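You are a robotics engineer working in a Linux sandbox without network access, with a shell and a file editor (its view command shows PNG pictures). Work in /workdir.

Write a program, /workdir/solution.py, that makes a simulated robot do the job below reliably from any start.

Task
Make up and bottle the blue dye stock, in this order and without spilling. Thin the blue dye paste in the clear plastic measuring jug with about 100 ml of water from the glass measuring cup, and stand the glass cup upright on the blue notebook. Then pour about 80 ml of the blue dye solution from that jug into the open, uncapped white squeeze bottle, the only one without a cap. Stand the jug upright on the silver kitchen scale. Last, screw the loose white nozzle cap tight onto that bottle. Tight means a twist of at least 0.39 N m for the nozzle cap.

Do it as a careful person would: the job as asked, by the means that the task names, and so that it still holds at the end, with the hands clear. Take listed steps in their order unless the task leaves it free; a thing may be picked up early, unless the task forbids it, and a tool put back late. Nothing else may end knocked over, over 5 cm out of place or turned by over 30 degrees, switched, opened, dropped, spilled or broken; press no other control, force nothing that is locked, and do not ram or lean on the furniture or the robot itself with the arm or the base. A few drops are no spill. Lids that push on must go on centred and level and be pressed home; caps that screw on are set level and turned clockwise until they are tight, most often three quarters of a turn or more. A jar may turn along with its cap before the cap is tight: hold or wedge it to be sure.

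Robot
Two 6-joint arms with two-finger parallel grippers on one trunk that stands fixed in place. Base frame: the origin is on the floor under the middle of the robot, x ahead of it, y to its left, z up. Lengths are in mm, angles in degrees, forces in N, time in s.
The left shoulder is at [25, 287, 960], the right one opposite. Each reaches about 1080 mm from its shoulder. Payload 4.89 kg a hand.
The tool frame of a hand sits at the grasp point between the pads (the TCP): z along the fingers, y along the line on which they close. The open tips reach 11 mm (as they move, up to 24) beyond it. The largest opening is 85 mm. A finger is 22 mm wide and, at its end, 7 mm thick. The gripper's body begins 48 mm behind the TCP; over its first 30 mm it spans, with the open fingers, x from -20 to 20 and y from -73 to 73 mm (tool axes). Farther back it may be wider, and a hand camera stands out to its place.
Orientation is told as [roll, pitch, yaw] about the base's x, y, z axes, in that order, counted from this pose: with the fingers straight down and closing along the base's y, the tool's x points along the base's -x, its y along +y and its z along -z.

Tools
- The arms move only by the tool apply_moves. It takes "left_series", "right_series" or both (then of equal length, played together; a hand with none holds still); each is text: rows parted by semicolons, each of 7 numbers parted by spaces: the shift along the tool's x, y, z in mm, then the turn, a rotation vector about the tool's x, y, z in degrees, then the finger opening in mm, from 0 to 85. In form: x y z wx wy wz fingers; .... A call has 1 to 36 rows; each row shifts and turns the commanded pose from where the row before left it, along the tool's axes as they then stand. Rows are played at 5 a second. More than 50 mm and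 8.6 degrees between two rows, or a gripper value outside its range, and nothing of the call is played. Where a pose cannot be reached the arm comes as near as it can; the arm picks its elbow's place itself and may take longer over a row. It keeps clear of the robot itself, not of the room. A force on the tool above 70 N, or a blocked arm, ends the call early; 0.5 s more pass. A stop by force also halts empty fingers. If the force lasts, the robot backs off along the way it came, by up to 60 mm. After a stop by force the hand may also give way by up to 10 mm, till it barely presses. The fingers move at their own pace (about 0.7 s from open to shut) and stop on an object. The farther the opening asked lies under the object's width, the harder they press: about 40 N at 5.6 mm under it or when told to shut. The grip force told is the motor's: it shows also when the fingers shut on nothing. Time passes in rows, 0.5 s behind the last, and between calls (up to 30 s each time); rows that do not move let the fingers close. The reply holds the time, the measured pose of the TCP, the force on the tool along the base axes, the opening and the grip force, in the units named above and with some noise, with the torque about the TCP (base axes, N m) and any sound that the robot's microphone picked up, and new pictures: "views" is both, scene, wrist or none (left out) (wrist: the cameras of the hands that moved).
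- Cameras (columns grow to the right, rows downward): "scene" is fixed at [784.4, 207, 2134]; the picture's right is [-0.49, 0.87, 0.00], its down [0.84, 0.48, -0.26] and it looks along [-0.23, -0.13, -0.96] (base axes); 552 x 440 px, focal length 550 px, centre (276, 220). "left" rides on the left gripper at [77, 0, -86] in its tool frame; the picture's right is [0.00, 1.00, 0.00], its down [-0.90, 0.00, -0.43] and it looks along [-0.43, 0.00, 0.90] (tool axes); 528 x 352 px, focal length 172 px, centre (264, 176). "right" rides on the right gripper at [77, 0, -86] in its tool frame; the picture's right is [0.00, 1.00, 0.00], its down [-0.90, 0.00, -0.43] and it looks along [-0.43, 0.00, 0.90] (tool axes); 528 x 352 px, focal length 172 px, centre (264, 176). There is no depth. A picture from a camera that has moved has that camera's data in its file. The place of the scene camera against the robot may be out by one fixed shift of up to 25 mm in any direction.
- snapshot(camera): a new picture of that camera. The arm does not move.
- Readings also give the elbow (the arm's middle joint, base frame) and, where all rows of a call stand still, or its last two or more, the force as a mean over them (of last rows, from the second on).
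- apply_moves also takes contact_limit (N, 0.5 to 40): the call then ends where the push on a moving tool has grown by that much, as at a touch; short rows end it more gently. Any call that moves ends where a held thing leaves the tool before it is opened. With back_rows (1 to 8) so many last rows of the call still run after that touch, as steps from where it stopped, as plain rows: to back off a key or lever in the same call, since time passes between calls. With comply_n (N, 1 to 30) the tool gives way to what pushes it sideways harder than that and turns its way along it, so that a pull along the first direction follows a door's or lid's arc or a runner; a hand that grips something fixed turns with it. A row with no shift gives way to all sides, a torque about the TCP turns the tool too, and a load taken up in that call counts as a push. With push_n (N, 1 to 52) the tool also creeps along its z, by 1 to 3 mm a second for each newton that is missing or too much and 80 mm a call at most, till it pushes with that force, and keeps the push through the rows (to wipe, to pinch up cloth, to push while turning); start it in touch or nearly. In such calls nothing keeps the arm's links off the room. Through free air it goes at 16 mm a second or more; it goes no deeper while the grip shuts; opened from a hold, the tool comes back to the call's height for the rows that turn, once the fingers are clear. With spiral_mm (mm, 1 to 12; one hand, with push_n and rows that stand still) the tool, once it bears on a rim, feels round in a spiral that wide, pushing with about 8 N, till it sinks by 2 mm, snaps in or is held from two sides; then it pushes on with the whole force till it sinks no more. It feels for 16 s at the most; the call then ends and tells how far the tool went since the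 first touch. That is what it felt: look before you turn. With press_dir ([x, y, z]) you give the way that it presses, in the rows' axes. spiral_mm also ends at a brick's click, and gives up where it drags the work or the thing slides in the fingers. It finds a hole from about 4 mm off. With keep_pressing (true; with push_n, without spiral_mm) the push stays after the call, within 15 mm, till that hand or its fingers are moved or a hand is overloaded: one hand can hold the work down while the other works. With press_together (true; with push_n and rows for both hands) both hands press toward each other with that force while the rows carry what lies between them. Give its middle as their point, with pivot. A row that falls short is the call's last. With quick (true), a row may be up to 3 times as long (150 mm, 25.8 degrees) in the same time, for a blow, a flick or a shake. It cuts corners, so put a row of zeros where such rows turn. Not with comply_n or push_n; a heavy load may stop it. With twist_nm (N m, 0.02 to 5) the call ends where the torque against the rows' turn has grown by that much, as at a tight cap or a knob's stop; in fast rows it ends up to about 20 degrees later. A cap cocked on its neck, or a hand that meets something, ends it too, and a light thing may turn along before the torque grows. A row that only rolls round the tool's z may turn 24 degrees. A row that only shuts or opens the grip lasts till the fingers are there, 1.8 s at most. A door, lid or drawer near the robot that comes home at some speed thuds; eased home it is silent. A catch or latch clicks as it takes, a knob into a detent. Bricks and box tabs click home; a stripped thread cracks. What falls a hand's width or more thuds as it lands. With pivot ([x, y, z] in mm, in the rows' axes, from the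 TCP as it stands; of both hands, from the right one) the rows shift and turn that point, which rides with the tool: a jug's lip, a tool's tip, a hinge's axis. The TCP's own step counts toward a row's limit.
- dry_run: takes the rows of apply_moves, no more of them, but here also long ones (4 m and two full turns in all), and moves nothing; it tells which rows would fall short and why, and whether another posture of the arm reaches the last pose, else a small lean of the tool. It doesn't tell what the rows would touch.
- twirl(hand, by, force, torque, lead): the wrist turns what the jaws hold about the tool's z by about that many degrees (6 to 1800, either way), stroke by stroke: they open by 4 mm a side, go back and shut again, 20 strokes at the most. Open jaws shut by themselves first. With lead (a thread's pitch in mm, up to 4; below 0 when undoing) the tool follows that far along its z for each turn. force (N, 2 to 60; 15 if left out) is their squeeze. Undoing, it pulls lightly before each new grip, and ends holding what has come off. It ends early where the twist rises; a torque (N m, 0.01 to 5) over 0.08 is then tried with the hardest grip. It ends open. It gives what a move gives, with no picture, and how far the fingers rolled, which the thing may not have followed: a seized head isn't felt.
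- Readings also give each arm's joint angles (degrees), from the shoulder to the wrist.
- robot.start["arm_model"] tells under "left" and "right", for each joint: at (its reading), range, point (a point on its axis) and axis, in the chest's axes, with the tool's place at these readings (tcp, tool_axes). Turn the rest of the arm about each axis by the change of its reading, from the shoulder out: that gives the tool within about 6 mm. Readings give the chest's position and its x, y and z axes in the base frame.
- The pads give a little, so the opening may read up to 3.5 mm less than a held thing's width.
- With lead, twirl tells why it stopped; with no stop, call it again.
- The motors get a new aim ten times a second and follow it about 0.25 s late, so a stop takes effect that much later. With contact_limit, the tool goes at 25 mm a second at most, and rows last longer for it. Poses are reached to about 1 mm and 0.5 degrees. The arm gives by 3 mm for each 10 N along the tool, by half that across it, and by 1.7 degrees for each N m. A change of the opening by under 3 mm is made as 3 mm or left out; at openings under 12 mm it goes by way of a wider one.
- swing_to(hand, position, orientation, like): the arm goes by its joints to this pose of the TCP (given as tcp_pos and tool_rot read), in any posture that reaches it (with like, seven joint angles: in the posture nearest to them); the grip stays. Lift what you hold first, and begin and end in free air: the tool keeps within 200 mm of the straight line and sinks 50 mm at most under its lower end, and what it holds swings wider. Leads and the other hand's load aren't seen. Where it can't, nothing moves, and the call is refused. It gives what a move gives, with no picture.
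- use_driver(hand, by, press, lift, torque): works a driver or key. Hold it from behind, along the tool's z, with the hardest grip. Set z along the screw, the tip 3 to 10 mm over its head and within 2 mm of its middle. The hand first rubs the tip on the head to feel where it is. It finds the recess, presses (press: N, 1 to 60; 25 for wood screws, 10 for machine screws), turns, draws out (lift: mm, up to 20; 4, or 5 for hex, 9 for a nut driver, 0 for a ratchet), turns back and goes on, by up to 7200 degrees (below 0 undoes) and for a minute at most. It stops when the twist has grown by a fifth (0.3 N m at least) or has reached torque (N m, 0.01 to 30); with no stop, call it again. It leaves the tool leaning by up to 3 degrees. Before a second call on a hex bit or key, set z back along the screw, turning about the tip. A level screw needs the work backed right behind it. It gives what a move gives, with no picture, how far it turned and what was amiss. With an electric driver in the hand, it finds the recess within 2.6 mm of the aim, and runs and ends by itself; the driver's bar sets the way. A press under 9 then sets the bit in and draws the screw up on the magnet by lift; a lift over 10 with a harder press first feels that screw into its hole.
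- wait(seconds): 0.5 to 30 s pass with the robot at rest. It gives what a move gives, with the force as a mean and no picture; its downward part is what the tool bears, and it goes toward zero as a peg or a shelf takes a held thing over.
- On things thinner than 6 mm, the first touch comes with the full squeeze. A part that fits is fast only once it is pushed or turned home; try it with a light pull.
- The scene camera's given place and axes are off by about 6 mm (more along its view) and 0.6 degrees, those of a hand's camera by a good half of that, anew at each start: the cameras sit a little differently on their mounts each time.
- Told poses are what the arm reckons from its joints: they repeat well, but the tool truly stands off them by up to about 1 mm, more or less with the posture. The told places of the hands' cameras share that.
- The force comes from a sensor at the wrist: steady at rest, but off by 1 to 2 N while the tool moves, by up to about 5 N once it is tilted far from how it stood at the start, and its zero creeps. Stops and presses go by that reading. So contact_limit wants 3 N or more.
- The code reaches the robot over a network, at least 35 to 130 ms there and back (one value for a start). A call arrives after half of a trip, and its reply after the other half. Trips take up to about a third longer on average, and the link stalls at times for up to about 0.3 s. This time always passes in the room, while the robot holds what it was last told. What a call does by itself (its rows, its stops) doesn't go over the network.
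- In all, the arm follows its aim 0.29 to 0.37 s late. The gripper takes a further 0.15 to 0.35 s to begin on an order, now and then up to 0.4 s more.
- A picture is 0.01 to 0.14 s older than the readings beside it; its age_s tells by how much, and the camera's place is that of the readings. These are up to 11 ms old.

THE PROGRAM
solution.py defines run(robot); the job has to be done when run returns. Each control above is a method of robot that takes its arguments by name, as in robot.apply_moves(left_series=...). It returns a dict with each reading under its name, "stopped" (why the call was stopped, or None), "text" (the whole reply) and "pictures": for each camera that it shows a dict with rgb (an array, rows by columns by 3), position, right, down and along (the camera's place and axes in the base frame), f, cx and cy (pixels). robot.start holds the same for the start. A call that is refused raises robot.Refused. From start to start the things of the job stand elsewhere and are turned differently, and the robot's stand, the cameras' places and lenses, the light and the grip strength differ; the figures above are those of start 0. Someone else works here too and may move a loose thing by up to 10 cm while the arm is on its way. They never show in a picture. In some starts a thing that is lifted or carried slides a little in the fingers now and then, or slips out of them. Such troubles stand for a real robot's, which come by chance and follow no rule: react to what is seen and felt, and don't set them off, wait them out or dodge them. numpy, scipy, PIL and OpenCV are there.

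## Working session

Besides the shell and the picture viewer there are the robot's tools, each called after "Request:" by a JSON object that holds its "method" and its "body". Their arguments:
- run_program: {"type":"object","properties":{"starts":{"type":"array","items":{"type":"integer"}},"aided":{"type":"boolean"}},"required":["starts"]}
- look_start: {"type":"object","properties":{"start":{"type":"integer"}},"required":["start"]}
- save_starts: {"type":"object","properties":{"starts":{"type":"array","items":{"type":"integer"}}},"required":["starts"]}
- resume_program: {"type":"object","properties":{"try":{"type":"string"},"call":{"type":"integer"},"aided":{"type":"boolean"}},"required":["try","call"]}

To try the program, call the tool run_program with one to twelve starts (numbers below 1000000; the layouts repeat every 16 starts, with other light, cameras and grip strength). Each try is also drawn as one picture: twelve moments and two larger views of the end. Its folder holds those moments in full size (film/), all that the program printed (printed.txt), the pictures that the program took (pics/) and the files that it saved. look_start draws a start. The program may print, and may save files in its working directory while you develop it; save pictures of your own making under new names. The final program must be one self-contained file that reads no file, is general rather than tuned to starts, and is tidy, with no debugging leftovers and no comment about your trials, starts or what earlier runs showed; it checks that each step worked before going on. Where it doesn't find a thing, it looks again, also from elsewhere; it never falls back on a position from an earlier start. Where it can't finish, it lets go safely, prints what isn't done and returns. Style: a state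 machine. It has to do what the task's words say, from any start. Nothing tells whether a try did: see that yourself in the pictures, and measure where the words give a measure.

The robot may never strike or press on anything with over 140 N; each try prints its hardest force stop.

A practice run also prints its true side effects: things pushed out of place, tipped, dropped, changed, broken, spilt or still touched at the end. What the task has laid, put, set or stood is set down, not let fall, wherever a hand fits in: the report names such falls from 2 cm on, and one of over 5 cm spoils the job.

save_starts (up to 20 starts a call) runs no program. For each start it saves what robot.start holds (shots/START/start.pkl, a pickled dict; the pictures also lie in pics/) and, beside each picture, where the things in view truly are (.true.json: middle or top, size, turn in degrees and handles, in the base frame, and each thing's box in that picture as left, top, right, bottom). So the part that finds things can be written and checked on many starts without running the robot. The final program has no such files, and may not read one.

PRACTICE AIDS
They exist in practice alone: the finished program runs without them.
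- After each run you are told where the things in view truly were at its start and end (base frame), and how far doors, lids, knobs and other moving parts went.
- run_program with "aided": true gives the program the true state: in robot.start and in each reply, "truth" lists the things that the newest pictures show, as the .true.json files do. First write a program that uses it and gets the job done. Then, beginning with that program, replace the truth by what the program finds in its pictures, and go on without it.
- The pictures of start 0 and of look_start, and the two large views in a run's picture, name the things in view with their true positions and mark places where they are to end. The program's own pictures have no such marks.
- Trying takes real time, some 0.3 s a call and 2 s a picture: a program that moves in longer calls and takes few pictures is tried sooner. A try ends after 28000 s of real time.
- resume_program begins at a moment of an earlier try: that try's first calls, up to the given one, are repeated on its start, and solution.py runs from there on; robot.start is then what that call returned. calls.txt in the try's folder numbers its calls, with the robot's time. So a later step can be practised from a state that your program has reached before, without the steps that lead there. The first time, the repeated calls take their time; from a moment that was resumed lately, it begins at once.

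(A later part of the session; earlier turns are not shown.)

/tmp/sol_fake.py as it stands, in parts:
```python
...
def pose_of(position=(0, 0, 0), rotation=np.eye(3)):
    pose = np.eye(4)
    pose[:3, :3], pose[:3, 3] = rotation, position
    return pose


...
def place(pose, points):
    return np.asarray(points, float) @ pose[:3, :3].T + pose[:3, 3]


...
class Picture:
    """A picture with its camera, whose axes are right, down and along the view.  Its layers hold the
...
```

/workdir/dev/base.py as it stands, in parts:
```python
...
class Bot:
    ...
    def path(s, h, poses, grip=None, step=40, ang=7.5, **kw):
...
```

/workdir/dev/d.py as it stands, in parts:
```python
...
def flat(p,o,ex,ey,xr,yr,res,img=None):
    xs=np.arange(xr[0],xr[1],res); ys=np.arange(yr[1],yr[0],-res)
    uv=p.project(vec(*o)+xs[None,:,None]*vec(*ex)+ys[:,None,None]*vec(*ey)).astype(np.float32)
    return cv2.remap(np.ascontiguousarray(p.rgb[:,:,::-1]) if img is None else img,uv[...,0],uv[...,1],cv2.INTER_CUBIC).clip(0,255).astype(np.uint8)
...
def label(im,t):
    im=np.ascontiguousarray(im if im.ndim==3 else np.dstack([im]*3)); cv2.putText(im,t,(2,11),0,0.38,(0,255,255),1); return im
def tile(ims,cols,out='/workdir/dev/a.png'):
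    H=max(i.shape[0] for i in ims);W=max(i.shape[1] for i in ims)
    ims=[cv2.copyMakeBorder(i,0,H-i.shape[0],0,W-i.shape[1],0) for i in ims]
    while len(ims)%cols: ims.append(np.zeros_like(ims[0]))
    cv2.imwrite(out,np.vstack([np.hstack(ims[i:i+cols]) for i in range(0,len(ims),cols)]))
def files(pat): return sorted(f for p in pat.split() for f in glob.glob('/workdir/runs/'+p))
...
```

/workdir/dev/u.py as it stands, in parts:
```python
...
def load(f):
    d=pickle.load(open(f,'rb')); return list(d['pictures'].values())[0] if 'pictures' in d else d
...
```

Request:
{"method": "run_program", "body": {"starts": [82,84,92,95,80,83,86,89], "aided": true}}

```text
start 82: the program ran to its end; ended at 471 s after 255 calls; force stops 0; side effects: none; picture: runs/024_start82/film.png
truly, at the start (base frame, mm): glass measuring cup middle [661.0, 261.0, 943.0], turned 89.0 degrees; plastic measuring jug middle [565.0, -111.0, 956.0], turned -149.0 degrees; notebook middle [630.0, 430.0, 906.0], turned -90.0 degrees; squeeze bottle middle [740.0, 165.0, 981.0], turned -88.0 degrees; kitchen scale pan top [648.0, -410.0, 918.0], turned -90.0 degrees; blue-handled spoon middle [562.0, 105.0, 906.0], turned 73.0 degrees; ringed tablespoon measure middle [598.0, -56.0, 905.0], turned 166.0 degrees
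truly, at the end (base frame, mm): glass measuring cup middle [649.0, 441.0, 956.0], turned 51.0 degrees; plastic measuring jug middle [663.0, -405.0, 974.0], turned -165.0 degrees; notebook middle [630.0, 430.0, 906.0], turned -90.0 degrees; squeeze bottle middle [740.0, 165.0, 981.0], turned -88.0 degrees; kitchen scale pan top [648.0, -410.0, 918.0], turned -90.0 degrees; kitchen scale tare button middle [544.0, -465.0, 919.0], slid to -0.0 (shut 0.0, open 2.0); kitchen scale middle [630.0, -410.0, 909.0], turned -90.0 degrees
truly, parts that move: upper box flap turns from -30 (shut) to 168 (open) degrees: 0 at the start, 0 to 0 on the way, 0 at the end; near side box flap turns from -178 (shut) to 20 (open) degrees: 0 at the start, 0 to 0 on the way, 0 at the end; kitchen scale tare button slides from 0 (shut) to 2 (open) mm: -0 at the start, -0 to -0 on the way, -0 at the end; spoon ring turns from -40 (shut) to 40 (open) degrees: -0 at the start, -0.2 to -0 on the way, -0.2 at the end; eighth-teaspoon measure turns from -70 (shut) to 70 (open) degrees: -0 at the start, -0 to -0 on the way, -0 at the end; dial turns from 0 (shut) to 355 (open) degrees: 0 at the start, 0 to 0 on the way, 0 at the end; propping box flap turns from -200 (shut) to 0 (open) degrees: 0 at the start, 0 to 0 on the way, 0 at the end; far side box flap turns from -20 (shut) to 185 (open) degrees: -0 at the start, -0 to -0 on the way, -0 at the end
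done

start 84: the program ran to its end; ended at 451 s after 241 calls; force stops 0; side effects: none; picture: runs/024_start84/film.png
truly, at the start (base frame, mm): glass measuring cup middle [698.0, 277.0, 943.0], turned 104.0 degrees; plastic measuring jug middle [615.0, -111.0, 956.0], turned -149.0 degrees; notebook middle [680.0, 430.0, 906.0], turned -90.0 degrees; squeeze bottle middle [749.0, 115.0, 981.0], turned -25.0 degrees; kitchen scale pan top [698.0, -410.0, 918.0], turned -90.0 degrees; blue-handled spoon middle [612.0, 105.0, 906.0], turned 73.0 degrees; ringed tablespoon measure middle [648.0, -56.0, 905.0], turned 166.0 degrees
truly, at the end (base frame, mm): glass measuring cup middle [674.0, 417.0, 956.0], turned 75.0 degrees; plastic measuring jug middle [730.0, -410.0, 974.0], turned 179.0 degrees; notebook middle [680.0, 430.0, 906.0], turned -90.0 degrees; squeeze bottle middle [749.0, 115.0, 981.0], turned -25.0 degrees; kitchen scale pan top [698.0, -410.0, 918.0], turned -90.0 degrees; kitchen scale tare button middle [594.0, -465.0, 919.0], slid to -0.0 (shut 0.0, open 2.0); kitchen scale middle [680.0, -410.0, 909.0], turned -90.0 degrees
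truly, parts that move: upper box flap turns from -30 (shut) to 168 (open) degrees: 0 at the start, 0 to 0 on the way, 0 at the end; near side box flap turns from -178 (shut) to 20 (open) degrees: 0 at the start, 0 to 0 on the way, 0 at the end; kitchen scale tare button slides from 0 (shut) to 2 (open) mm: -0 at the start, -0 to -0 on the way, -0 at the end; eighth-teaspoon measure turns from -70 (shut) to 70 (open) degrees: -0 at the start, -0 to -0 on the way, -0 at the end; spoon ring turns from -40 (shut) to 40 (open) degrees: -0 at the start, -0.2 to -0 on the way, -0.2 at the end; dial turns from 0 (shut) to 355 (open) degrees: 0 at the start, 0 to 0 on the way, 0 at the end; far side box flap turns from -20 (shut) to 185 (open) degrees: -0 at the start, -0 to -0 on the way, -0 at the end; propping box flap turns from -200 (shut) to 0 (open) degrees: 0 at the start, 0 to 0 on the way, 0 at the end
fetch: the jug is not where it was seen
done

start 92: the program ran to its end; ended at 614 s after 314 calls; force stops 0; side effects: none; picture: runs/024_start92/film.png
truly, at the start (base frame, mm): glass measuring cup middle [680.0, 304.0, 943.0], turned 172.0 degrees; plastic measuring jug middle [565.0, -61.0, 956.0], turned -149.0 degrees; notebook middle [630.0, 480.0, 906.0], turned -90.0 degrees; squeeze bottle middle [799.0, 54.0, 981.0], turned 24.0 degrees; kitchen scale pan top [648.0, -360.0, 918.0], turned -90.0 degrees; blue-handled spoon middle [562.0, 155.0, 906.0], turned 73.0 degrees
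truly, at the end (base frame, mm): glass measuring cup middle [629.0, 466.0, 956.0], turned 92.0 degrees; plastic measuring jug middle [658.0, -353.0, 974.0], turned -150.0 degrees; notebook middle [630.0, 480.0, 906.0], turned -90.0 degrees; squeeze bottle middle [799.0, 54.0, 981.0], turned 24.0 degrees; kitchen scale pan top [648.0, -360.0, 918.0], turned -90.0 degrees; kitchen scale tare button middle [544.0, -415.0, 919.0], slid to -0.0 (shut 0.0, open 2.0); kitchen scale middle [630.0, -360.0, 909.0], turned -90.0 degrees; blue-handled spoon middle [562.0, 155.0, 906.0], turned 73.0 degrees
truly, parts that move: upper box flap turns from -30 (shut) to 168 (open) degrees: 0 at the start, 0 to 0 on the way, 0 at the end; near side box flap turns from -178 (shut) to 20 (open) degrees: 0 at the start, 0 to 0 on the way, 0 at the end; kitchen scale tare button slides from 0 (shut) to 2 (open) mm: -0 at the start, -0 to -0 on the way, -0 at the end; dial turns from 0 (shut) to 355 (open) degrees: 0 at the start, 0 to 0 on the way, 0 at the end; spoon ring turns from -40 (shut) to 40 (open) degrees: -0 at the start, -0.2 to -0 on the way, -0.2 at the end; eighth-teaspoon measure turns from -70 (shut) to 70 (open) degrees: -0 at the start, -0 to -0 on the way, -0 at the end; far side box flap turns from -20 (shut) to 185 (open) degrees: -0 at the start, -0 to -0 on the way, -0 at the end
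fetch: the jug slipped out of the right hand
fetch: the jug slipped out of the right hand
pour: the jug slipped out of the right hand
fetch: the jug is not where it was seen
done

start 95: the program ran to its end; ended at 509 s after 257 calls; force stops 0; side effects: none; picture: runs/024_start95/film.png
truly, at the start (base frame, mm): glass measuring cup middle [726.0, 159.0, 943.0], turned 96.0 degrees; plastic measuring jug middle [615.0, -111.0, 956.0], turned -149.0 degrees; notebook middle [680.0, 430.0, 906.0], turned -90.0 degrees; squeeze bottle middle [759.0, 16.0, 981.0], turned -13.0 degrees; kitchen scale pan top [698.0, -410.0, 918.0], turned -90.0 degrees; ringed tablespoon measure middle [648.0, -56.0, 905.0], turned 166.0 degrees
truly, at the end (base frame, mm): glass measuring cup middle [672.0, 419.0, 956.0], turned 75.0 degrees; plastic measuring jug middle [715.0, -413.0, 974.0], turned 165.0 degrees; notebook middle [680.0, 430.0, 906.0], turned -90.0 degrees; squeeze bottle middle [759.0, 16.0, 981.0], turned -13.0 degrees; kitchen scale pan top [698.0, -410.0, 918.0], turned -90.0 degrees; kitchen scale tare button middle [594.0, -465.0, 919.0], slid to -0.0 (shut 0.0, open 2.0); kitchen scale middle [680.0, -410.0, 909.0], turned -90.0 degrees
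truly, parts that move: upper box flap turns from -30 (shut) to 168 (open) degrees: 0 at the start, 0 to 0 on the way, 0 at the end; near side box flap turns from -178 (shut) to 20 (open) degrees: 0 at the start, 0 to 0 on the way, 0 at the end; kitchen scale tare button slides from 0 (shut) to 2 (open) mm: -0 at the start, -0 to -0 on the way, -0 at the end; eighth-teaspoon measure turns from -70 (shut) to 70 (open) degrees: -0 at the start, -0 to -0 on the way, -0 at the end; spoon ring turns from -40 (shut) to 40 (open) degrees: -0 at the start, -0.2 to -0 on the way, -0.2 at the end; dial turns from 0 (shut) to 355 (open) degrees: 0 at the start, 0 to 0 on the way, 0 at the end; propping box flap turns from -200 (shut) to 0 (open) degrees: 0 at the start, 0 to 0 on the way, 0 at the end; far side box flap turns from -20 (shut) to 185 (open) degrees: -0 at the start, -0 to -0 on the way, -0 at the end
pour: the bottle is not where it was seen
pour: no way to look at the bottle
pour: no way to look at the bottle
done

start 80: the program ran to its end; ended at 501 s after 262 calls; force stops 0; side effects: ring spoons was pushed out of place; picture: runs/024_start80/film.png
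truly, at the start (base frame, mm): glass measuring cup middle [675.0, 285.0, 943.0], turned -177.0 degrees; plastic measuring jug middle [565.0, -61.0, 956.0], turned -149.0 degrees; notebook middle [606.0, 467.0, 906.0], turned 51.0 degrees; squeeze bottle middle [718.0, 93.0, 981.0], turned -86.0 degrees; kitchen scale pan top [648.0, -360.0, 918.0], turned -90.0 degrees
truly, at the end (base frame, mm): glass measuring cup middle [611.0, 482.0, 956.0], turned -121.0 degrees; plastic measuring jug middle [666.0, -359.0, 974.0], turned 180.0 degrees; notebook middle [606.0, 467.0, 906.0], turned 51.0 degrees; squeeze bottle middle [718.0, 93.0, 981.0], turned -86.0 degrees; kitchen scale pan top [648.0, -360.0, 918.0], turned -90.0 degrees; kitchen scale tare button middle [544.0, -415.0, 919.0], slid to -0.0 (shut 0.0, open 2.0); kitchen scale middle [630.0, -360.0, 909.0], turned -90.0 degrees; blue-handled spoon middle [562.0, 155.0, 906.0], turned 73.0 degrees
truly, parts that move: upper box flap turns from -30 (shut) to 168 (open) degrees: 0 at the start, 0 to 0 on the way, 0 at the end; near side box flap turns from -178 (shut) to 20 (open) degrees: 0 at the start, 0 to 0 on the way, 0 at the end; kitchen scale tare button slides from 0 (shut) to 2 (open) mm: -0 at the start, -0 to -0 on the way, -0 at the end; dial turns from 0 (shut) to 355 (open) degrees: 0 at the start, 0 to 0 on the way, 0 at the end; spoon ring turns from -40 (shut) to 40 (open) degrees: -0 at the start, -0.1 to 6.3 on the way, 5.2 at the end; eighth-teaspoon measure turns from -70 (shut) to 70 (open) degrees: -0 at the start, -0 to 16.8 on the way, 16.4 at the end
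fetch: the jug slipped out of the right hand
fetch: the jug slipped out of the right hand
done

start 83: the program ran to its end; ended at 501 s after 248 calls; force stops 0; side effects: none; picture: runs/024_start83/film.png
truly, at the start (base frame, mm): glass measuring cup middle [781.0, 150.0, 943.0], turned 99.0 degrees; plastic measuring jug middle [665.0, -161.0, 956.0], turned -149.0 degrees; notebook middle [696.0, 361.0, 906.0], turned 1.0 degrees; squeeze bottle middle [668.0, 205.0, 981.0], turned -137.0 degrees; kitchen scale pan top [748.0, -460.0, 918.0], turned -90.0 degrees
truly, at the end (base frame, mm): glass measuring cup middle [699.0, 360.0, 956.0], turned -109.0 degrees; plastic measuring jug middle [763.0, -445.0, 974.0], turned -135.0 degrees; notebook middle [696.0, 361.0, 906.0], turned 1.0 degrees; squeeze bottle middle [668.0, 205.0, 981.0], turned -137.0 degrees; kitchen scale pan top [748.0, -460.0, 918.0], turned -90.0 degrees; kitchen scale tare button middle [644.0, -515.0, 919.0], slid to -0.0 (shut 0.0, open 2.0)
truly, parts that move: upper box flap turns from -30 (shut) to 168 (open) degrees: 0 at the start, 0 to 0 on the way, 0 at the end; far side box flap turns from -20 (shut) to 185 (open) degrees: -0 at the start, -0 to -0 on the way, -0 at the end; kitchen scale tare button slides from 0 (shut) to 2 (open) mm: -0 at the start, -0 to -0 on the way, -0 at the end; eighth-teaspoon measure turns from -70 (shut) to 70 (open) degrees: -0 at the start, -0 to -0 on the way, -0 at the end; spoon ring turns from -40 (shut) to 40 (open) degrees: -0.1 at the start, -0.2 to -0.1 on the way, -0.2 at the end; dial turns from 0 (shut) to 355 (open) degrees: 0 at the start, 0 to 0 on the way, 0 at the end; near side box flap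 turns from -178 (shut) to 20 (open) degrees: 0 at the start, 0 to 0 on the way, 0 at the end
done

start 86: the program ran to its end; ended at 461 s after 237 calls; force stops 0; side effects: none; picture: runs/024_start86/film.png
truly, at the start (base frame, mm): glass measuring cup middle [781.0, 231.0, 943.0], turned -11.0 degrees; plastic measuring jug middle [665.0, -61.0, 956.0], turned -149.0 degrees; notebook middle [726.0, 422.0, 906.0], turned 60.0 degrees; squeeze bottle middle [790.0, 142.0, 981.0], turned 85.0 degrees; kitchen scale pan top [748.0, -360.0, 918.0], turned -90.0 degrees
truly, at the end (base frame, mm): glass measuring cup middle [735.0, 412.0, 956.0], turned 118.0 degrees; plastic measuring jug middle [763.0, -357.0, 974.0], turned 179.0 degrees; notebook middle [726.0, 422.0, 906.0], turned 60.0 degrees; squeeze bottle middle [790.0, 142.0, 981.0], turned 85.0 degrees; kitchen scale pan top [748.0, -360.0, 918.0], turned -90.0 degrees; kitchen scale tare button middle [644.0, -415.0, 919.0], slid to -0.0 (shut 0.0, open 2.0)
truly, parts that move: upper box flap turns from -30 (shut) to 168 (open) degrees: 0 at the start, 0 to 0 on the way, 0 at the end; near side box flap turns from -178 (shut) to 20 (open) degrees: 0 at the start, 0 to 0 on the way, 0 at the end; eighth-teaspoon measure turns from -70 (shut) to 70 (open) degrees: -0 at the start, -0 to -0 on the way, -0 at the end; kitchen scale tare button slides from 0 (shut) to 2 (open) mm: -0 at the start, -0 to -0 on the way, -0 at the end; spoon ring turns from -40 (shut) to 40 (open) degrees: -0.1 at the start, -0.2 to -0.1 on the way, -0.2 at the end; dial turns from 0 (shut) to 355 (open) degrees: 0 at the start, 0 to 0 on the way, 0 at the end; far side box flap turns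 from -20 (shut) to 185 (open) degrees: -0 at the start, -0 to -0 on the way, -0 at the end; propping box flap turns from -200 (shut) to 0 (open) degrees: 0 at the start, 0 to 0 on the way, 0 at the end
done

start 89: the program ran to its end; ended at 466 s after 248 calls; force stops 0; side effects: none; picture: runs/024_start89/film.png
truly, at the start (base frame, mm): glass measuring cup middle [744.0, 262.0, 943.0], turned -50.0 degrees; plastic measuring jug middle [615.0, -111.0, 956.0], turned -149.0 degrees; notebook middle [621.0, 465.0, 906.0], turned 173.0 degrees; squeeze bottle middle [742.0, 96.0, 981.0], turned -158.0 degrees; kitchen scale pan top [698.0, -410.0, 918.0], turned -90.0 degrees; ringed tablespoon measure middle [648.0, -56.0, 905.0], turned 166.0 degrees
truly, at the end (base frame, mm): glass measuring cup middle [607.0, 462.0, 956.0], turned 48.0 degrees; plastic measuring jug middle [711.0, -408.0, 974.0], turned -180.0 degrees; notebook middle [621.0, 465.0, 906.0], turned 173.0 degrees; squeeze bottle middle [742.0, 96.0, 981.0], turned -157.0 degrees; kitchen scale pan top [698.0, -410.0, 918.0], turned -90.0 degrees; kitchen scale tare button middle [594.0, -465.0, 919.0], slid to -0.0 (shut 0.0, open 2.0); kitchen scale middle [680.0, -410.0, 909.0], turned -90.0 degrees
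truly, parts that move: upper box flap turns from -30 (shut) to 168 (open) degrees: 0 at the start, 0 to 0 on the way, 0 at the end; near side box flap turns from -178 (shut) to 20 (open) degrees: 0 at the start, 0 to 0 on the way, 0 at the end; kitchen scale tare button slides from 0 (shut) to 2 (open) mm: -0 at the start, -0 to -0 on the way, -0 at the end; eighth-teaspoon measure turns from -70 (shut) to 70 (open) degrees: -0 at the start, -0 to -0 on the way, -0 at the end; spoon ring turns from -40 (shut) to 40 (open) degrees: -0 at the start, -0.2 to -0 on the way, -0.2 at the end; dial turns from 0 (shut) to 355 (open) degrees: 0 at the start, 0 to 0 on the way, 0 at the end; propping box flap turns from -200 (shut) to 0 (open) degrees: 0 at the start, 0 to 0 on the way, 0 at the end; far side box flap turns from -20 (shut) to 185 (open) degrees: -0 at the start, -0 to -0 on the way, -0 at the end
done
```

```bash
cd /workdir; cat > /tmp/w.py <<'EOF'
import sys; sys.path.insert(0,'/workdir/dev')
from d import *
ims=[]
for k in (7,3,1):
  for r in files('024*'):
    d=pickle.load(open(r+f'/w{k}.pk','rb')); s=d['shot']; T=d['scale']
    P=pose_of(s['position'],np.array([s['right'],s['down'],s['along']]).T); p=Picture(s,P); p.rgb=np.float32(s['rgb'])
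    ims.append(label(flat(p,place(T,(-104,0,18)),-T[:3,1],T[:3,0],(-50,50),(-30,30),0.6),r.split('/')[-1]))
tile(ims,8)
EOF
python3 /tmp/w.py; python3 dev/lg.py '024*' | grep -E "^#|^     |PRINT|base|MOVED|call .*left the" | cut -c1-200
```

```text
##### 024_start80
 base 37.1
     30.0:-2(0) 38.0:-3(0)
     43.2:4(5) 48.5:33(31) 53.1:49(51) 57.4:70(71) 61.6:82(87) 63.6:93(93) 64.7:101(100)
 call 145 fetch/take (right hand): the held thing left the tool; the commanded pose is now the measured one [] [] [ 359.3 399.6 1198.8] [ 616.4 -29.8 1067.4]
PRINT fetch: the jug slipped out of the right hand
 MOVED call 151 fetch/inspect/spot/view jug [564. -61. 956. 0.] -> [585. -50. 956. 0.] -153.0
 call 161 fetch/take (right hand): the held thing left the tool; the commanded pose is now the measured one [] [] [ 359.3 399.6 1198.8] [ 639.3 -24.2 1067.6]
PRINT fetch: the jug slipped out of the right hand
 MOVED call 167 fetch/inspect/spot/view jug [585. -50. 956. 0.] -> [633. -29. 959. 4.] -144.0
 base 0.0
     56.0:0 58.8:8(7) 61.0:25(26) 63.3:44(46) 65.8:59(63) 67.3:74(74) 67.9:74(76) 68.3:77(79)
PRINT done
##### 024_start82
 base 27.3
     30.0:1(0)
     38.0:0
     42.2:0(0)
     47.3:1(2)
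     50.1:1(2)
     54.5:0(0)
     59.0:-4(0)
     63.7:9(10)
     69.2:20(23)
     75.7:-27(43) 75.7:52(51)
     80.5:82(63) 80.5:82(82)
     82.0:97(94)
 MOVED call 139 stand/regauge jug [ 560. -112. 956. 0.] -> [ 572. -102. 956. 0.] -148.0
 base 0.0
     56.0:0 59.4:0(0) 61.6:10(11) 63.9:21(25) 66.6:47(47) 69.6:65(67) 71.2:72(74) 71.9:77(78)
PRINT done
##### 024_start83
 base 23.7
     30.0:-1(0) 38.0:-1(0)
     44.0:-1(0)
     47.4:1(1)
     47.0:1(0)
     50.7:1(1)
     55.0:8(8) 59.5:28(29) 64.3:-23(50) 64.3:57(54)
     69.9:61(71) 69.9:61(62)
     72.8:81(79)
     77.7:94(93)
     79.7:105(101)
 MOVED call 140 stand/regauge jug [ 664. -162. 956. 0.] -> [ 656. -158. 956. 0.] -147.0
 base 0.0
     56.0:0 58.7:9(8) 60.8:24(26) 63.1:42(44) 65.7:62(63) 67.2:72(74) 67.7:77(77)
PRINT done
##### 024_start84
 base 28.5
     29.9:0
     37.3:0 43.3:1(1)
     47.8:28(26) 52.5:-28(49) 52.5:52(51) 56.8:65(68) 61.4:84(86)
     63.5:90(93) 64.6:92(95) 65.4:96(97)
PRINT fetch: the jug is not where it was seen
 base 0.0
     56.0:56(0) 56.0:58(57) 57.4:65(69) 58.1:71(72) 58.5:75(76) 58.8:79(79)
PRINT done
##### 024_start86
 base 34.6
     29.9:1(0) 37.9:2(0) 43.9:19(19) 49.1:43(42) 53.6:64(65)
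     57.5:83(84) 59.9:92(94) 60.9:94(97)
     61.5:97(99)
 base 0.0
     56.0:0 59.0:0
     61.1:12(13)
     63.4:25(29) 66.0:48(49) 68.9:65(67) 70.2:73(75) 70.8:76(78)
PRINT done
##### 024_start89
 base 29.8
     30.0:0
     37.5:0
     43.5:7(6)
     48.8:24(26)
     53.3:30(32)
     46.6:30(29)
     51.4:43(43)
     55.8:52(55)
     60.3:72(73)
     64.4:78(89) 64.4:78(81) 67.8:92(92)
     69.2:93(96)
     70.1:100(99)
 base 0.0
     56.0:0 58.9:0 61.0:7(8) 63.3:19(24) 65.9:43(44) 68.8:64(65) 70.5:74(74) 71.2:77(78)
PRINT done
##### 024_start92
 base 29.8
     30.0:-1(0)
     37.1:-1(0) 43.2:-2(0) 48.5:20(21) 53.1:44(44)
     57.5:-29(66) 57.5:65(66)
     59.0:84(75) 59.0:84(82) 61.7:95(94)
     62.5:95(97)
     63.2:95(98)
 call 181 fetch/take (right hand): the held thing left the tool; the commanded pose is now the measured one [] [] [ 359.8 399.3 1199.1] [ 725.6 -361. 1066.4]
PRINT fetch: the jug slipped out of the right hand
 MOVED call 187 fetch/inspect/spot/view jug [ 665. -359. 974. 0.] -> [ 673. -362. 974. 0.] -180.0
 call 196 fetch/take (right hand): the held thing left the tool; the commanded pose is now the measured one [] [] [ 359.7 399.3 1199.1] [ 733.2 -360. 1080.6]
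PRINT fetch: the jug slipped out of the right hand
 MOVED call 202 fetch/inspect/spot/view jug [ 673. -362. 974. 0.] -> [ 693. -361. 974. 0.] -179.0
 call 218 pour/travel/follow/play (right hand): the held thing left the tool; the commanded pose is now the measured one [] [] [ 693.7 92.4 1089.4] [ 768.3 -222.1 1137.8]
PRINT pour: the jug slipped out of the right hand
PRINT fetch: the jug is not where it was seen
 base 0.0
     56.0:0 59.1:0 61.2:0(0) 63.5:12(13) 66.1:25(29) 69.1:54(54) 72.1:70(70) 73.5:78(78)
PRINT done
##### 024_start95
 base 31.0
     30.0:1(0)
     37.5:-2(0) 43.5:24(23)
     48.8:36(36)
     53.4:-31(59) 53.4:65(64) 57.7:89(88) 59.5:97(97)
PRINT pour: the bottle is not where it was seen
PRINT pour: no way to look at the bottle
PRINT pour: no way to look at the bottle
 base 0.0
     56.0:0 59.1:7 61.2:19(19) 63.6:36(38) 66.1:52(56) 68.4:72(72) 69.2:78(78)
PRINT done
```

View /workdir/dev/a.png

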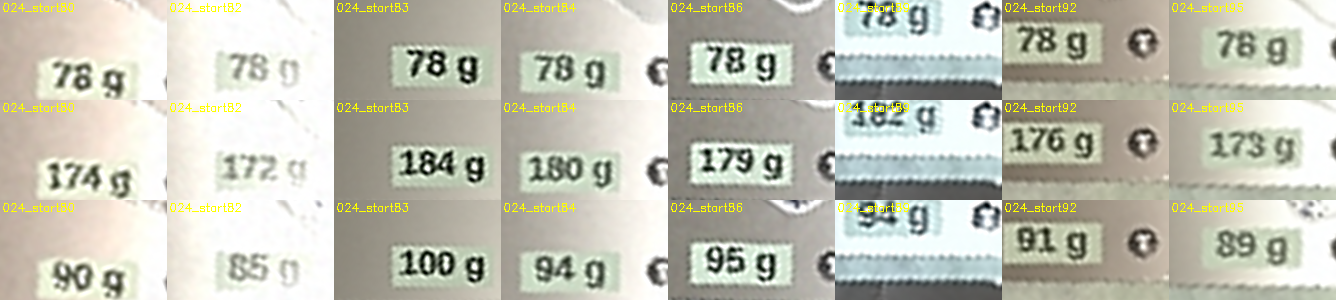

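```bash
cd /workdir; for s in 82 83 89; do echo "#### $s"; grep -E "take|grip|HELD.*cup|gauge.*cup|pour jug" runs/024_start$s/log.txt | sed 's/np.float64//g' | grep -v "see " | cut -c1-170 | head -62; done
```

```text
#### 82
  take right jug [0]
  grip (85.2, 0.1) (22.8, 25.7)
  take right jug [0]
  grip (85.2, 0.0) (22.8, 25.9)
  take left cup [8]
  grip (79.2, 25.7) (85.2, 0.1)
  gauge 20 cup 0.63 [0.9 0.1 0.7 0.1 0.8 0. ]
  pour jug tilt 30.0 seen 1.2 poured 0.0 stock 160.0
  HELD call 90 cup err [ 6.  -1.9 -2.7 -8.3] tilt 38.3 z 1029.5 w 79.2 F [-1.   0.7 -5.5] [(-0.12), (-0.13), (-0.01)]
  pour jug tilt 38.0 seen 0.0 poured 0.0 stock 160.0
  gauge 30 cup 0.51 [ 0.8 -0.2  0.5  0.4  4.6  0.8]
  HELD call 94 cup err [  9.9  -2.9  -3.3 -12.2] tilt 42.2 z 1030.0 w 78.8 F [-1.3  1.3 -5.8] [(-0.19), (-0.12), (0.04)]
  pour jug tilt 42.2 seen 0.0 poured 0.3 stock 157.3
  gauge 32 cup 0.49 [-1.2  0.4  2.2  0.6  0.8  0.1]
  HELD call 98 cup err [ 13.5  -3.4  -6.5 -15.3] tilt 47.3 z 1032.2 w 78.8 F [-1.6  2.1 -6.2] [(-0.26), (-0.07), (0.14)]
  pour jug tilt 47.3 seen 1.2 poured 2.2 stock 135.6
  gauge 34 cup 0.46 [ 1.1 -0.1  1.8 -0.4  2.7 -0.1]
  pour jug tilt 50.1 seen 1.2 poured 2.4 stock 122.6
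  gauge 36 cup 0.35 [-0.  0.  0.  0.  0. -0.]
  HELD call 106 cup err [ 15.   -3.7  -8.5 -17.5] tilt 54.5 z 1037.3 w 78.8 F [-2.1  2.4 -7.1] [(-0.32), (0.02), (0.2)]
  pour jug tilt 54.5 seen 0.0 poured 0.2 stock 100.3
  gauge 38 cup 0.39 [-0.  0.  0.  0.  0. -0.]
  pour jug tilt 59.0 seen -4.8 poured 0.0 stock 78.3
  gauge 40 cup 0.31 [-0.  0.  0.  0.  0. -0.]
  pour jug tilt 63.7 seen 9.7 poured 10.4 stock 57.4
  gauge 42 cup 0.38 [-0.7 -0.2  1.6 -0.2 -3.6 -0.3]
  HELD call 118 cup err [ 17.3  -4.6  -9.6 -21.1] tilt 69.1 z 1049.9 w 78.8 F [-2.6  2.9 -6.8] [(-0.29), (0.04), (0.3)]
  pour jug tilt 69.2 seen 20.8 poured 23.2 stock 36.5
  gauge 44 cup 0.35 [ 0.  0.  0. -0. -0. -0.]
  pour jug tilt 75.7 seen -27.3 poured 43.3 stock 16.4
  pour jug tilt 75.7 seen 52.5 poured 51.4 stock 16.4
  gauge 47 cup 0.37 [ 2.   0.7  0.5 -0.5  3.3  0.9]
  HELD call 128 cup err [ 13.1  -3.5 -10.7 -18.3] tilt 80.3 z 1060.4 w 78.8 F [-3.3  3.4 -7.9] [(-0.32), (0.33), (0.41)]
  pour jug tilt 80.5 seen 82.7 poured 63.5 stock 5.5
  pour jug tilt 80.5 seen 82.7 poured 82.2 stock 5.5
  gauge 50 cup 0.39 [ 0.  0.  0.  0.  0. -0.]
  pour jug tilt 82.0 seen 97.5 poured 94.1 stock 2.9
  HELD call 139 cup err [ 12.6  -3.8  -9.9 -15.3] tilt 22.3 z 1002.5 w 78.8 F [-0.8  0.9 -4.5] [(-0.18), (-0.05), (-0.02)]
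  gauge 52 cup 0.39 [-0.8 -0.6 -1.   0.3  1.4  0.1]
  HELD call 144 cup err [12.8 -4.5 -9.5 17.6] tilt 0.4 z 1003.5 w 78.8 F [ 0.1 -0.2 -3.3] [(-0.03), (0.04), (-0.03)]
  gauge 55 cup 0.40 [-1.3  0.  -0.2  0.8 -2.  -0.1]
  HELD call 149 cup err [15.5 -4.6 -8.7 19.9] tilt 0.1 z 924.7 w 78.8 F [-0.1  0.3 -3.2] [(-0.09), (0.03), (-0.01)]
  gauge 56 cup 0.39 [ 0.  0.  0.  0. -0.  0.]
  take right jug [0]
  grip (85.2, 0.0) (22.8, 25.1)
  take right jug [1]
  grip (85.2, 0.0) (22.8, 25.6)
#### 83
  take right jug [0]
  grip (85.3, 0.1) (22.8, 24.1)
  take right jug [0]
  grip (85.3, 0.0) (22.8, 23.9)
  take left cup [12]
  grip (79.2, 23.7) (85.3, 0.1)
  gauge 25 cup 0.59 [ 1.6 -0.7 -2.6  0.3  1.   0.8]
  HELD call 81 cup err [-1.5 -2.   1.9  0.3] tilt 21.7 z 1036.2 w 79.2 F [-1.2 -0.5 -3.4] [(0.11), (-0.07), (0.07)]
  pour jug tilt 30.0 seen -1.2 poured 0.0 stock 160.0
  pour jug tilt 38.0 seen -1.2 poured 0.0 stock 160.0
  HELD call 92 cup err [ 2.8 -0.4  1.3 -5.2] tilt 44.2 z 1030.7 w 79.2 F [-2.7 -0.6 -3.9] [(0.11), (-0.17), (0.16)]
  pour jug tilt 44.0 seen -1.2 poured 0.0 stock 149.5
  gauge 32 cup 0.54 [-0.4 -0.5  2.   0.5  3.3  0.6]
  HELD call 96 cup err [  7.8   0.1  -2.2 -10.3] tilt 47.3 z 1032.1 w 79.2 F [-3.  -0.5 -3.8] [(0.08), (-0.14), (0.16)]
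  pour jug tilt 47.4 seen 1.2 poured 1.5 stock 135.2
  gauge 34 cup 0.56 [ 3.5  0.8 -3.  -0.   9.8  1.5]
  HELD call 100 cup err [  6.2  -0.7   1.  -10.1] tilt 47.1 z 1032.7 w 79.2 F [-3.7 -0.7 -3.7] [(0.07), (-0.13), (0.19)]
  pour jug tilt 47.0 seen 1.2 poured 0.9 stock 137.0
  gauge 36 cup 0.55 [ 0.1  1.2  1.9 -0.9  1.8  0.6]
  HELD call 104 cup err [ 5.3  0.6 -1.3 -9.6] tilt 50.6 z 1034.2 w 79.2 F [-4.3 -0.5 -4.4] [(0.03), (-0.19), (0.22)]
  pour jug tilt 50.7 seen 1.2 poured 1.6 stock 119.9
  gauge 38 cup 0.59 [ 0.8  0.5  0.1  0.2 -1.6  0.3]
  pour jug tilt 55.0 seen 8.5 poured 8.6 stock 97.7
  pour jug tilt 59.5 seen 28.2 poured 29.0 stock 76.2
  pour jug tilt 64.3 seen -23.7 poured 50.2 stock 54.9
  pour jug tilt 64.3 seen 57.4 poured 54.9 stock 54.9
  HELD call 122 cup err [  8.2   0.7  -1.8 -15.8] tilt 69.8 z 1050.0 w 78.8 F [-3.8  0.  -4.2] [(-0.01), (-0.05), (0.15)]
  pour jug tilt 69.9 seen 61.3 poured 71.1 stock 34.1
  pour jug tilt 69.9 seen 61.3 poured 62.9 stock 34.1
  gauge 48 cup 0.50 [ 2.   1.2 -1.5 -0.2  3.6  0.3]
  HELD call 128 cup err [  5.1   1.4   0.1 -12.7] tilt 72.7 z 1052.4 w 78.8 F [-3.6 -0.1 -4.5] [(-0.04), (-0.05), (0.15)]
  pour jug tilt 72.8 seen 81.0 poured 79.3 stock 24.7
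  gauge 50 cup 0.38 [ 0.  0.  0. -0. -0.  0.]
  pour jug tilt 77.7 seen 94.3 poured 93.9 stock 11.2
  gauge 52 cup 0.40 [ 0.  0.  0. -0. -0.  0.]
  pour jug tilt 79.7 seen 105.2 poured 101.7 stock 7.0
  gauge 54 cup 0.47 [ 2.3  0.4 -0.1 -0.2 -2.2 -0.7]
  HELD call 144 cup err [ 4.1  1.   1.2 13.7] tilt 0.3 z 1002.7 w 78.8 F [-0.2 -0.5 -2.5] [(0.06), (-0.05), (-0.02)]
  gauge 57 cup 0.41 [-3.8  0.7  1.1 -0.3  3.   0.1]
  HELD call 149 cup err [ 5.6  2.1 -0.7 11.9] tilt 0.1 z 924.7 w 78.8 F [-0.2  0.  -1.6] [(-0.06), (-0.02), (0.0)]
  gauge 58 cup 0.39 [-0.  0.  0.  0. -0.  0.]
  take right jug [0]
  grip (85.3, 0.0) (22.8, 24.5)
  take right jug [0]
  grip (85.3, 0.1) (22.8, 23.8)
#### 89
  take right jug [0]
  grip (85.2, 0.0) (22.8, 30.1)
  take right jug [0]
  grip (85.2, 0.0) (22.8, 29.7)
  take left cup [8]
  grip (78.9, 30.0) (85.2, 0.0)
  gauge 20 cup 0.54 [-0.6  0.4  0.2  0.   0.6  0.1]
  gauge 25 cup 0.58 [ 0.5 -0.5 -2.2  0.1 -0.1 -1.1]
  HELD call 80 cup err [-0.8 -0.7  2.3  0.1] tilt 21.9 z 1036.1 w 78.9 F [-1.7  0.8 -5.9] [(-0.1), (-0.24), (0.1)]
  pour jug tilt 30.0 seen 0.0 poured 0.0 stock 160.0
  gauge 28 cup 0.62 [ 1.7  0.2 -0.   0.5  1.   0.1]
  HELD call 87 cup err [-3.1  0.1  2.1  1.5] tilt 37.5 z 1029.0 w 78.9 F [-3.1  0.4 -6.4] [(-0.1), (-0.29), (0.22)]
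  pour jug tilt 37.5 seen 0.0 poured 0.0 stock 160.0
  gauge 30 cup 0.62 [-1.4  0.1 -0.   0.5 -0.8  0.1]
  pour jug tilt 43.5 seen 7.3 poured 6.9 stock 151.9
  HELD call 95 cup err [-0.7 -0.7  1.6  0.2] tilt 48.8 z 1032.8 w 78.9 F [-2.5 -0.1 -7.4] [(-0.14), (-0.04), (0.19)]
  pour jug tilt 48.8 seen 24.6 poured 26.4 stock 129.0
  HELD call 99 cup err [ 10.6   2.9  -0.1 -15.4] tilt 53.4 z 1036.1 w 78.4 F [-2.7  0.2 -7.6] [(-0.24), (0.02), (0.24)]
  pour jug tilt 53.3 seen 30.9 poured 32.7 stock 106.3
  gauge 36 cup 0.53 [ 4.3 -0.7 -2.4 -0.6 15.3 -0.1]
  HELD call 103 cup err [-0.8  1.8  3.6 -0.5] tilt 46.5 z 1032.4 w 78.4 F [-3.2 -0.7 -7.1] [(-0.13), (0.02), (0.21)]
  pour jug tilt 46.6 seen 30.9 poured 29.2 stock 139.0
  gauge 38 cup 0.38 [ 0.  0.  0. -0. -0.  0.]
  pour jug tilt 51.4 seen 43.6 poured 43.9 stock 116.1
  gauge 40 cup 0.43 [ 0.3 -0.2  0.8  0.8 -2.5 -0.7]
  HELD call 111 cup err [-0.1  1.1  2.1 -2.6] tilt 55.6 z 1038.4 w 78.4 F [-2.7 -0.5 -8. ] [(-0.25), (0.22), (0.21)]
  pour jug tilt 55.8 seen 52.6 poured 55.4 stock 94.1
  gauge 42 cup 0.39 [-0.  0.  0. -0. -0.  0.]
  pour jug tilt 60.3 seen 72.3 poured 73.4 stock 72.6
  gauge 44 cup 0.41 [ 0.7  0.3  0.4  0.1 -1.5 -0.8]
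  pour jug tilt 64.4 seen 78.9 poured 89.2 stock 54.5
  pour jug tilt 64.4 seen 78.9 poured 81.0 stock 54.5
  pour jug tilt 67.8 seen 92.3 poured 92.9 stock 41.5
  gauge 49 cup 0.39 [ 0. -0.  0. -0.  0.  0.]
  HELD call 129 cup err [-0.6  1.7  1.8 -5.1] tilt 69.1 z 1049.0 w 78.4 F [-2.6 -0.7 -7.2] [(-0.24), (0.3), (0.19)]
  pour jug tilt 69.2 seen 93.7 poured 96.7 stock 36.4
  gauge 51 cup 0.39 [ 0. -0.  0. -0.  0.  0.]
  pour jug tilt 70.1 seen 100.5 poured 99.8 stock 33.4
  gauge 53 cup 0.50 [-0.6  0.4 -1.9  0.7  0.2 -1.1]
  HELD call 139 cup err [ 0.7  1.7  3.9 -3.8] tilt 21.8 z 1009.2 w 78.4 F [-1.4  0.  -5.3] [(-0.09), (-0.1), (0.07)]
  HELD call 142 cup err [0.9 1.9 3.9 4.6] tilt 0.4 z 1003.1 w 78.4 F [-0.8 -0.5 -4.4] [(0.05), (-0.1), (-0.01)]
  gauge 56 cup 0.55 [-0.4 -0.7  2.4 -0.5  0.9 -0.6]
  HELD call 147 cup err [1.1 1.1 1.8 3.2] tilt 0.8 z 924.3 w 78.4 F [-0.7 -0.4 -3.6] [(0.03), (-0.11), (0.02)]
  take right jug [0]
  grip (85.2, 0.0) (22.8, 30.1)
  take right jug [0]
  grip (85.2, 0.1) (22.8, 29.2)
```

```bash
cd /workdir; sed -n 40,80p dev/d.py; cat dev/rg.py | head -60; cat dev/held.py | head -40
```

```text
def truth_of(d,n,f=''):
    T=world(d['run'])[n] if 'overview' in f or n not in d['truth'] else true(d,n)
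    if n=='notebook': T[2,3]=COUNTER
    return T
import sys,time; sys.path.insert(0,'/workdir/dev')
from data import *
CEN={'cup':(-12.2,0,43),'jug':(-17.5,0,56),'cap':(0,0,17)}
def fit(p,name,tool,grasp):
    def score(poses): return likeness([p],HELD[name],poses@inv(grasp))
    return climb(score,tool,SPREAD,STIFF)
HELD=IN_HAND; GAIN=float(os.environ.get('G',0.1)); LEAST=0.3
name=sys.argv[2]; ims=[]; R=[]
for r in files(sys.argv[1]):
    g=None; rows=[]
    for f in sorted(glob.glob(r+'/*regauge.pkl')):
        d=rec(f); L=d['loads'][d['cam']]
        if not L or L[0]!=name: continue
        if 'take' in f or g is None: g=L[1]
        os.environ.get("NM") or hand_mask(d); p=d['pic']; tool=d['tools'][d['cam']]
        s0=likeness([p],HELD[name],(tool@inv(g))[None])[0]
        g2,s=slipped(p,name,tool,g); H=tool@inv(g2)
        if s>s0+GAIN and s>LEAST: g=inv(H)@tool
        H=tool@inv(g); t=d['truth'][name]; H0=tool@inv(L[1])
        e=np.r_[(t['centre']-place(H,CEN[name]))@H[:3,:3],t['tilt']-tilt_of(H)]; e0=np.r_[(t['centre']-place(H0,CEN[name]))@H0[:3,:3],t['tilt']-tilt_of(H0)]
        if name in d['fresh']: R.append((*e,*e0,s)); 
        rows.append((d['tag'],tilt_of(H),s0,s,e,e0,name in d['fresh']))
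        im=cv2.resize(d['shot']['rgb'][:,:,::-1],None,fx=1.5,fy=1.5,interpolation=cv2.INTER_CUBIC)
        for cu in HELD[name]:
            for u in p.project(place(H@turn('z',facing(p,H)*cu.faces),cu.points)): cv2.circle(im,(int(1.5*u[0]+.75),int(1.5*u[1]+.75)),1,(0,255,0),-1)
        u=(1.5*p.project(place(H,(0,0,CEN[name][2]*1.6)))).astype(int); x=np.clip(u[0]-150,0,792-300); y=np.clip(u[1]-150,0,528-300); ims.append(label(im[y:y+300,x:x+300].copy(),d['tag']+' %.2f'%s))
    for row in rows:
        if len(sys.argv)>3 or (row[6] and (norm(row[4][:3])>3.5 or abs(row[4][3])>3)): print('%s tilt %.0f s0 %.2f s %.2f'%row[:4],*row[4:])
R=np.array(R); print(len(R),'rms after',np.sqrt((R[:,:4]**2).mean(0)),'mean',R[:,:4].mean(0),'before',np.sqrt((R[:,4:8]**2).mean(0)),'score',np.percentile(R[:,8],[0,10,50]).round(2).tolist())
tile([ims[i] for i in np.unique(np.linspace(0,len(ims)-1,15).astype(int))],5,os.environ.get('O','/workdir/dev/a.png'))
import sys; sys.path.insert(0,'/workdir/dev')
from data import *
CEN={'cup':(-12.2,0,43),'jug':(-17.5,0,56),'cap':(0,0,17)}
def held_cases(name,pat='0[01]*/[0-9]*regauge.pkl',tol=2.0):
    out=[]
    for f in files(pat):
        d=rec(f); L=d['loads'][d['cam']]
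        if not L or L[0]!=name or name not in d['fresh']: continue
        H=d['tools'][d['cam']]@inv(L[1]); t=d['truth'][name]; e=(t['centre']-place(H,CEN[name]))
        if abs(t['tilt']-tilt_of(H))<tol*0.7 and norm(e)<tol*1.5: hand_mask(d); d['H']=shift(*e)@H; out.append(d)
    return out
def mean(C,z,half,res,layer='bright',gain=2.0,sig=3,face=False,absolute=False):
    acc=[]
    for d in C:
        p=d['pic']; T=d['H']
        if face: T=T@turn('z',facing(p,T))
        xs=np.arange(-half,half,res); P=np.stack(np.broadcast_arrays(xs[None,:],-xs[:,None],z),-1)
        im=p.values(layer,place(T,P)); ok=np.isfinite(im); im0=np.nan_to_num(im); s=sig/res
        v=im-cv2.GaussianBlur(im0,(0,0),s)/(cv2.GaussianBlur(np.float32(ok),(0,0),s)+1e-3); v=v/(abs(v)+2*CLEAR[layer]); acc.append(abs(v)-.4 if absolute else v)
    m=np.nan_to_num(np.nanmean(acc,0)); im=np.dstack([np.clip(128+128*gain*m,0,255).astype(np.uint8)]*3)
    for k in range(-int(half//10)*10,int(half),10):
        i=int(round((k+half)/res)); c=(0,0,255) if k==0 else (0,200,0) if k%50 else (255,255,0); im[i,:6]=c; im[-6:,i]=c; im[i,-6:]=c;im[:6,i]=c
    return label(im,f'z{z} {layer} n{len(C)}')
if __name__=='__main__':
    import warnings; warnings.simplefilter('ignore')
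    C=held_cases('cup'); print(Counter(d['run'] for d in C)); K=held_cases('cap'); print(len(K))
    tile([mean(C,83,70,.35,face=True),mean(C,86,70,.35,face=True),mean(C,86,70,.35),mean(C,86,70,.35,'white',face=True),mean(C,86,70,.35,face=True,absolute=True,sig=1.5),mean(C,74,70,.35),mean(K,12,30,.15,face=True),mean(K,12,30,.15,'white',face=True)],4)
```

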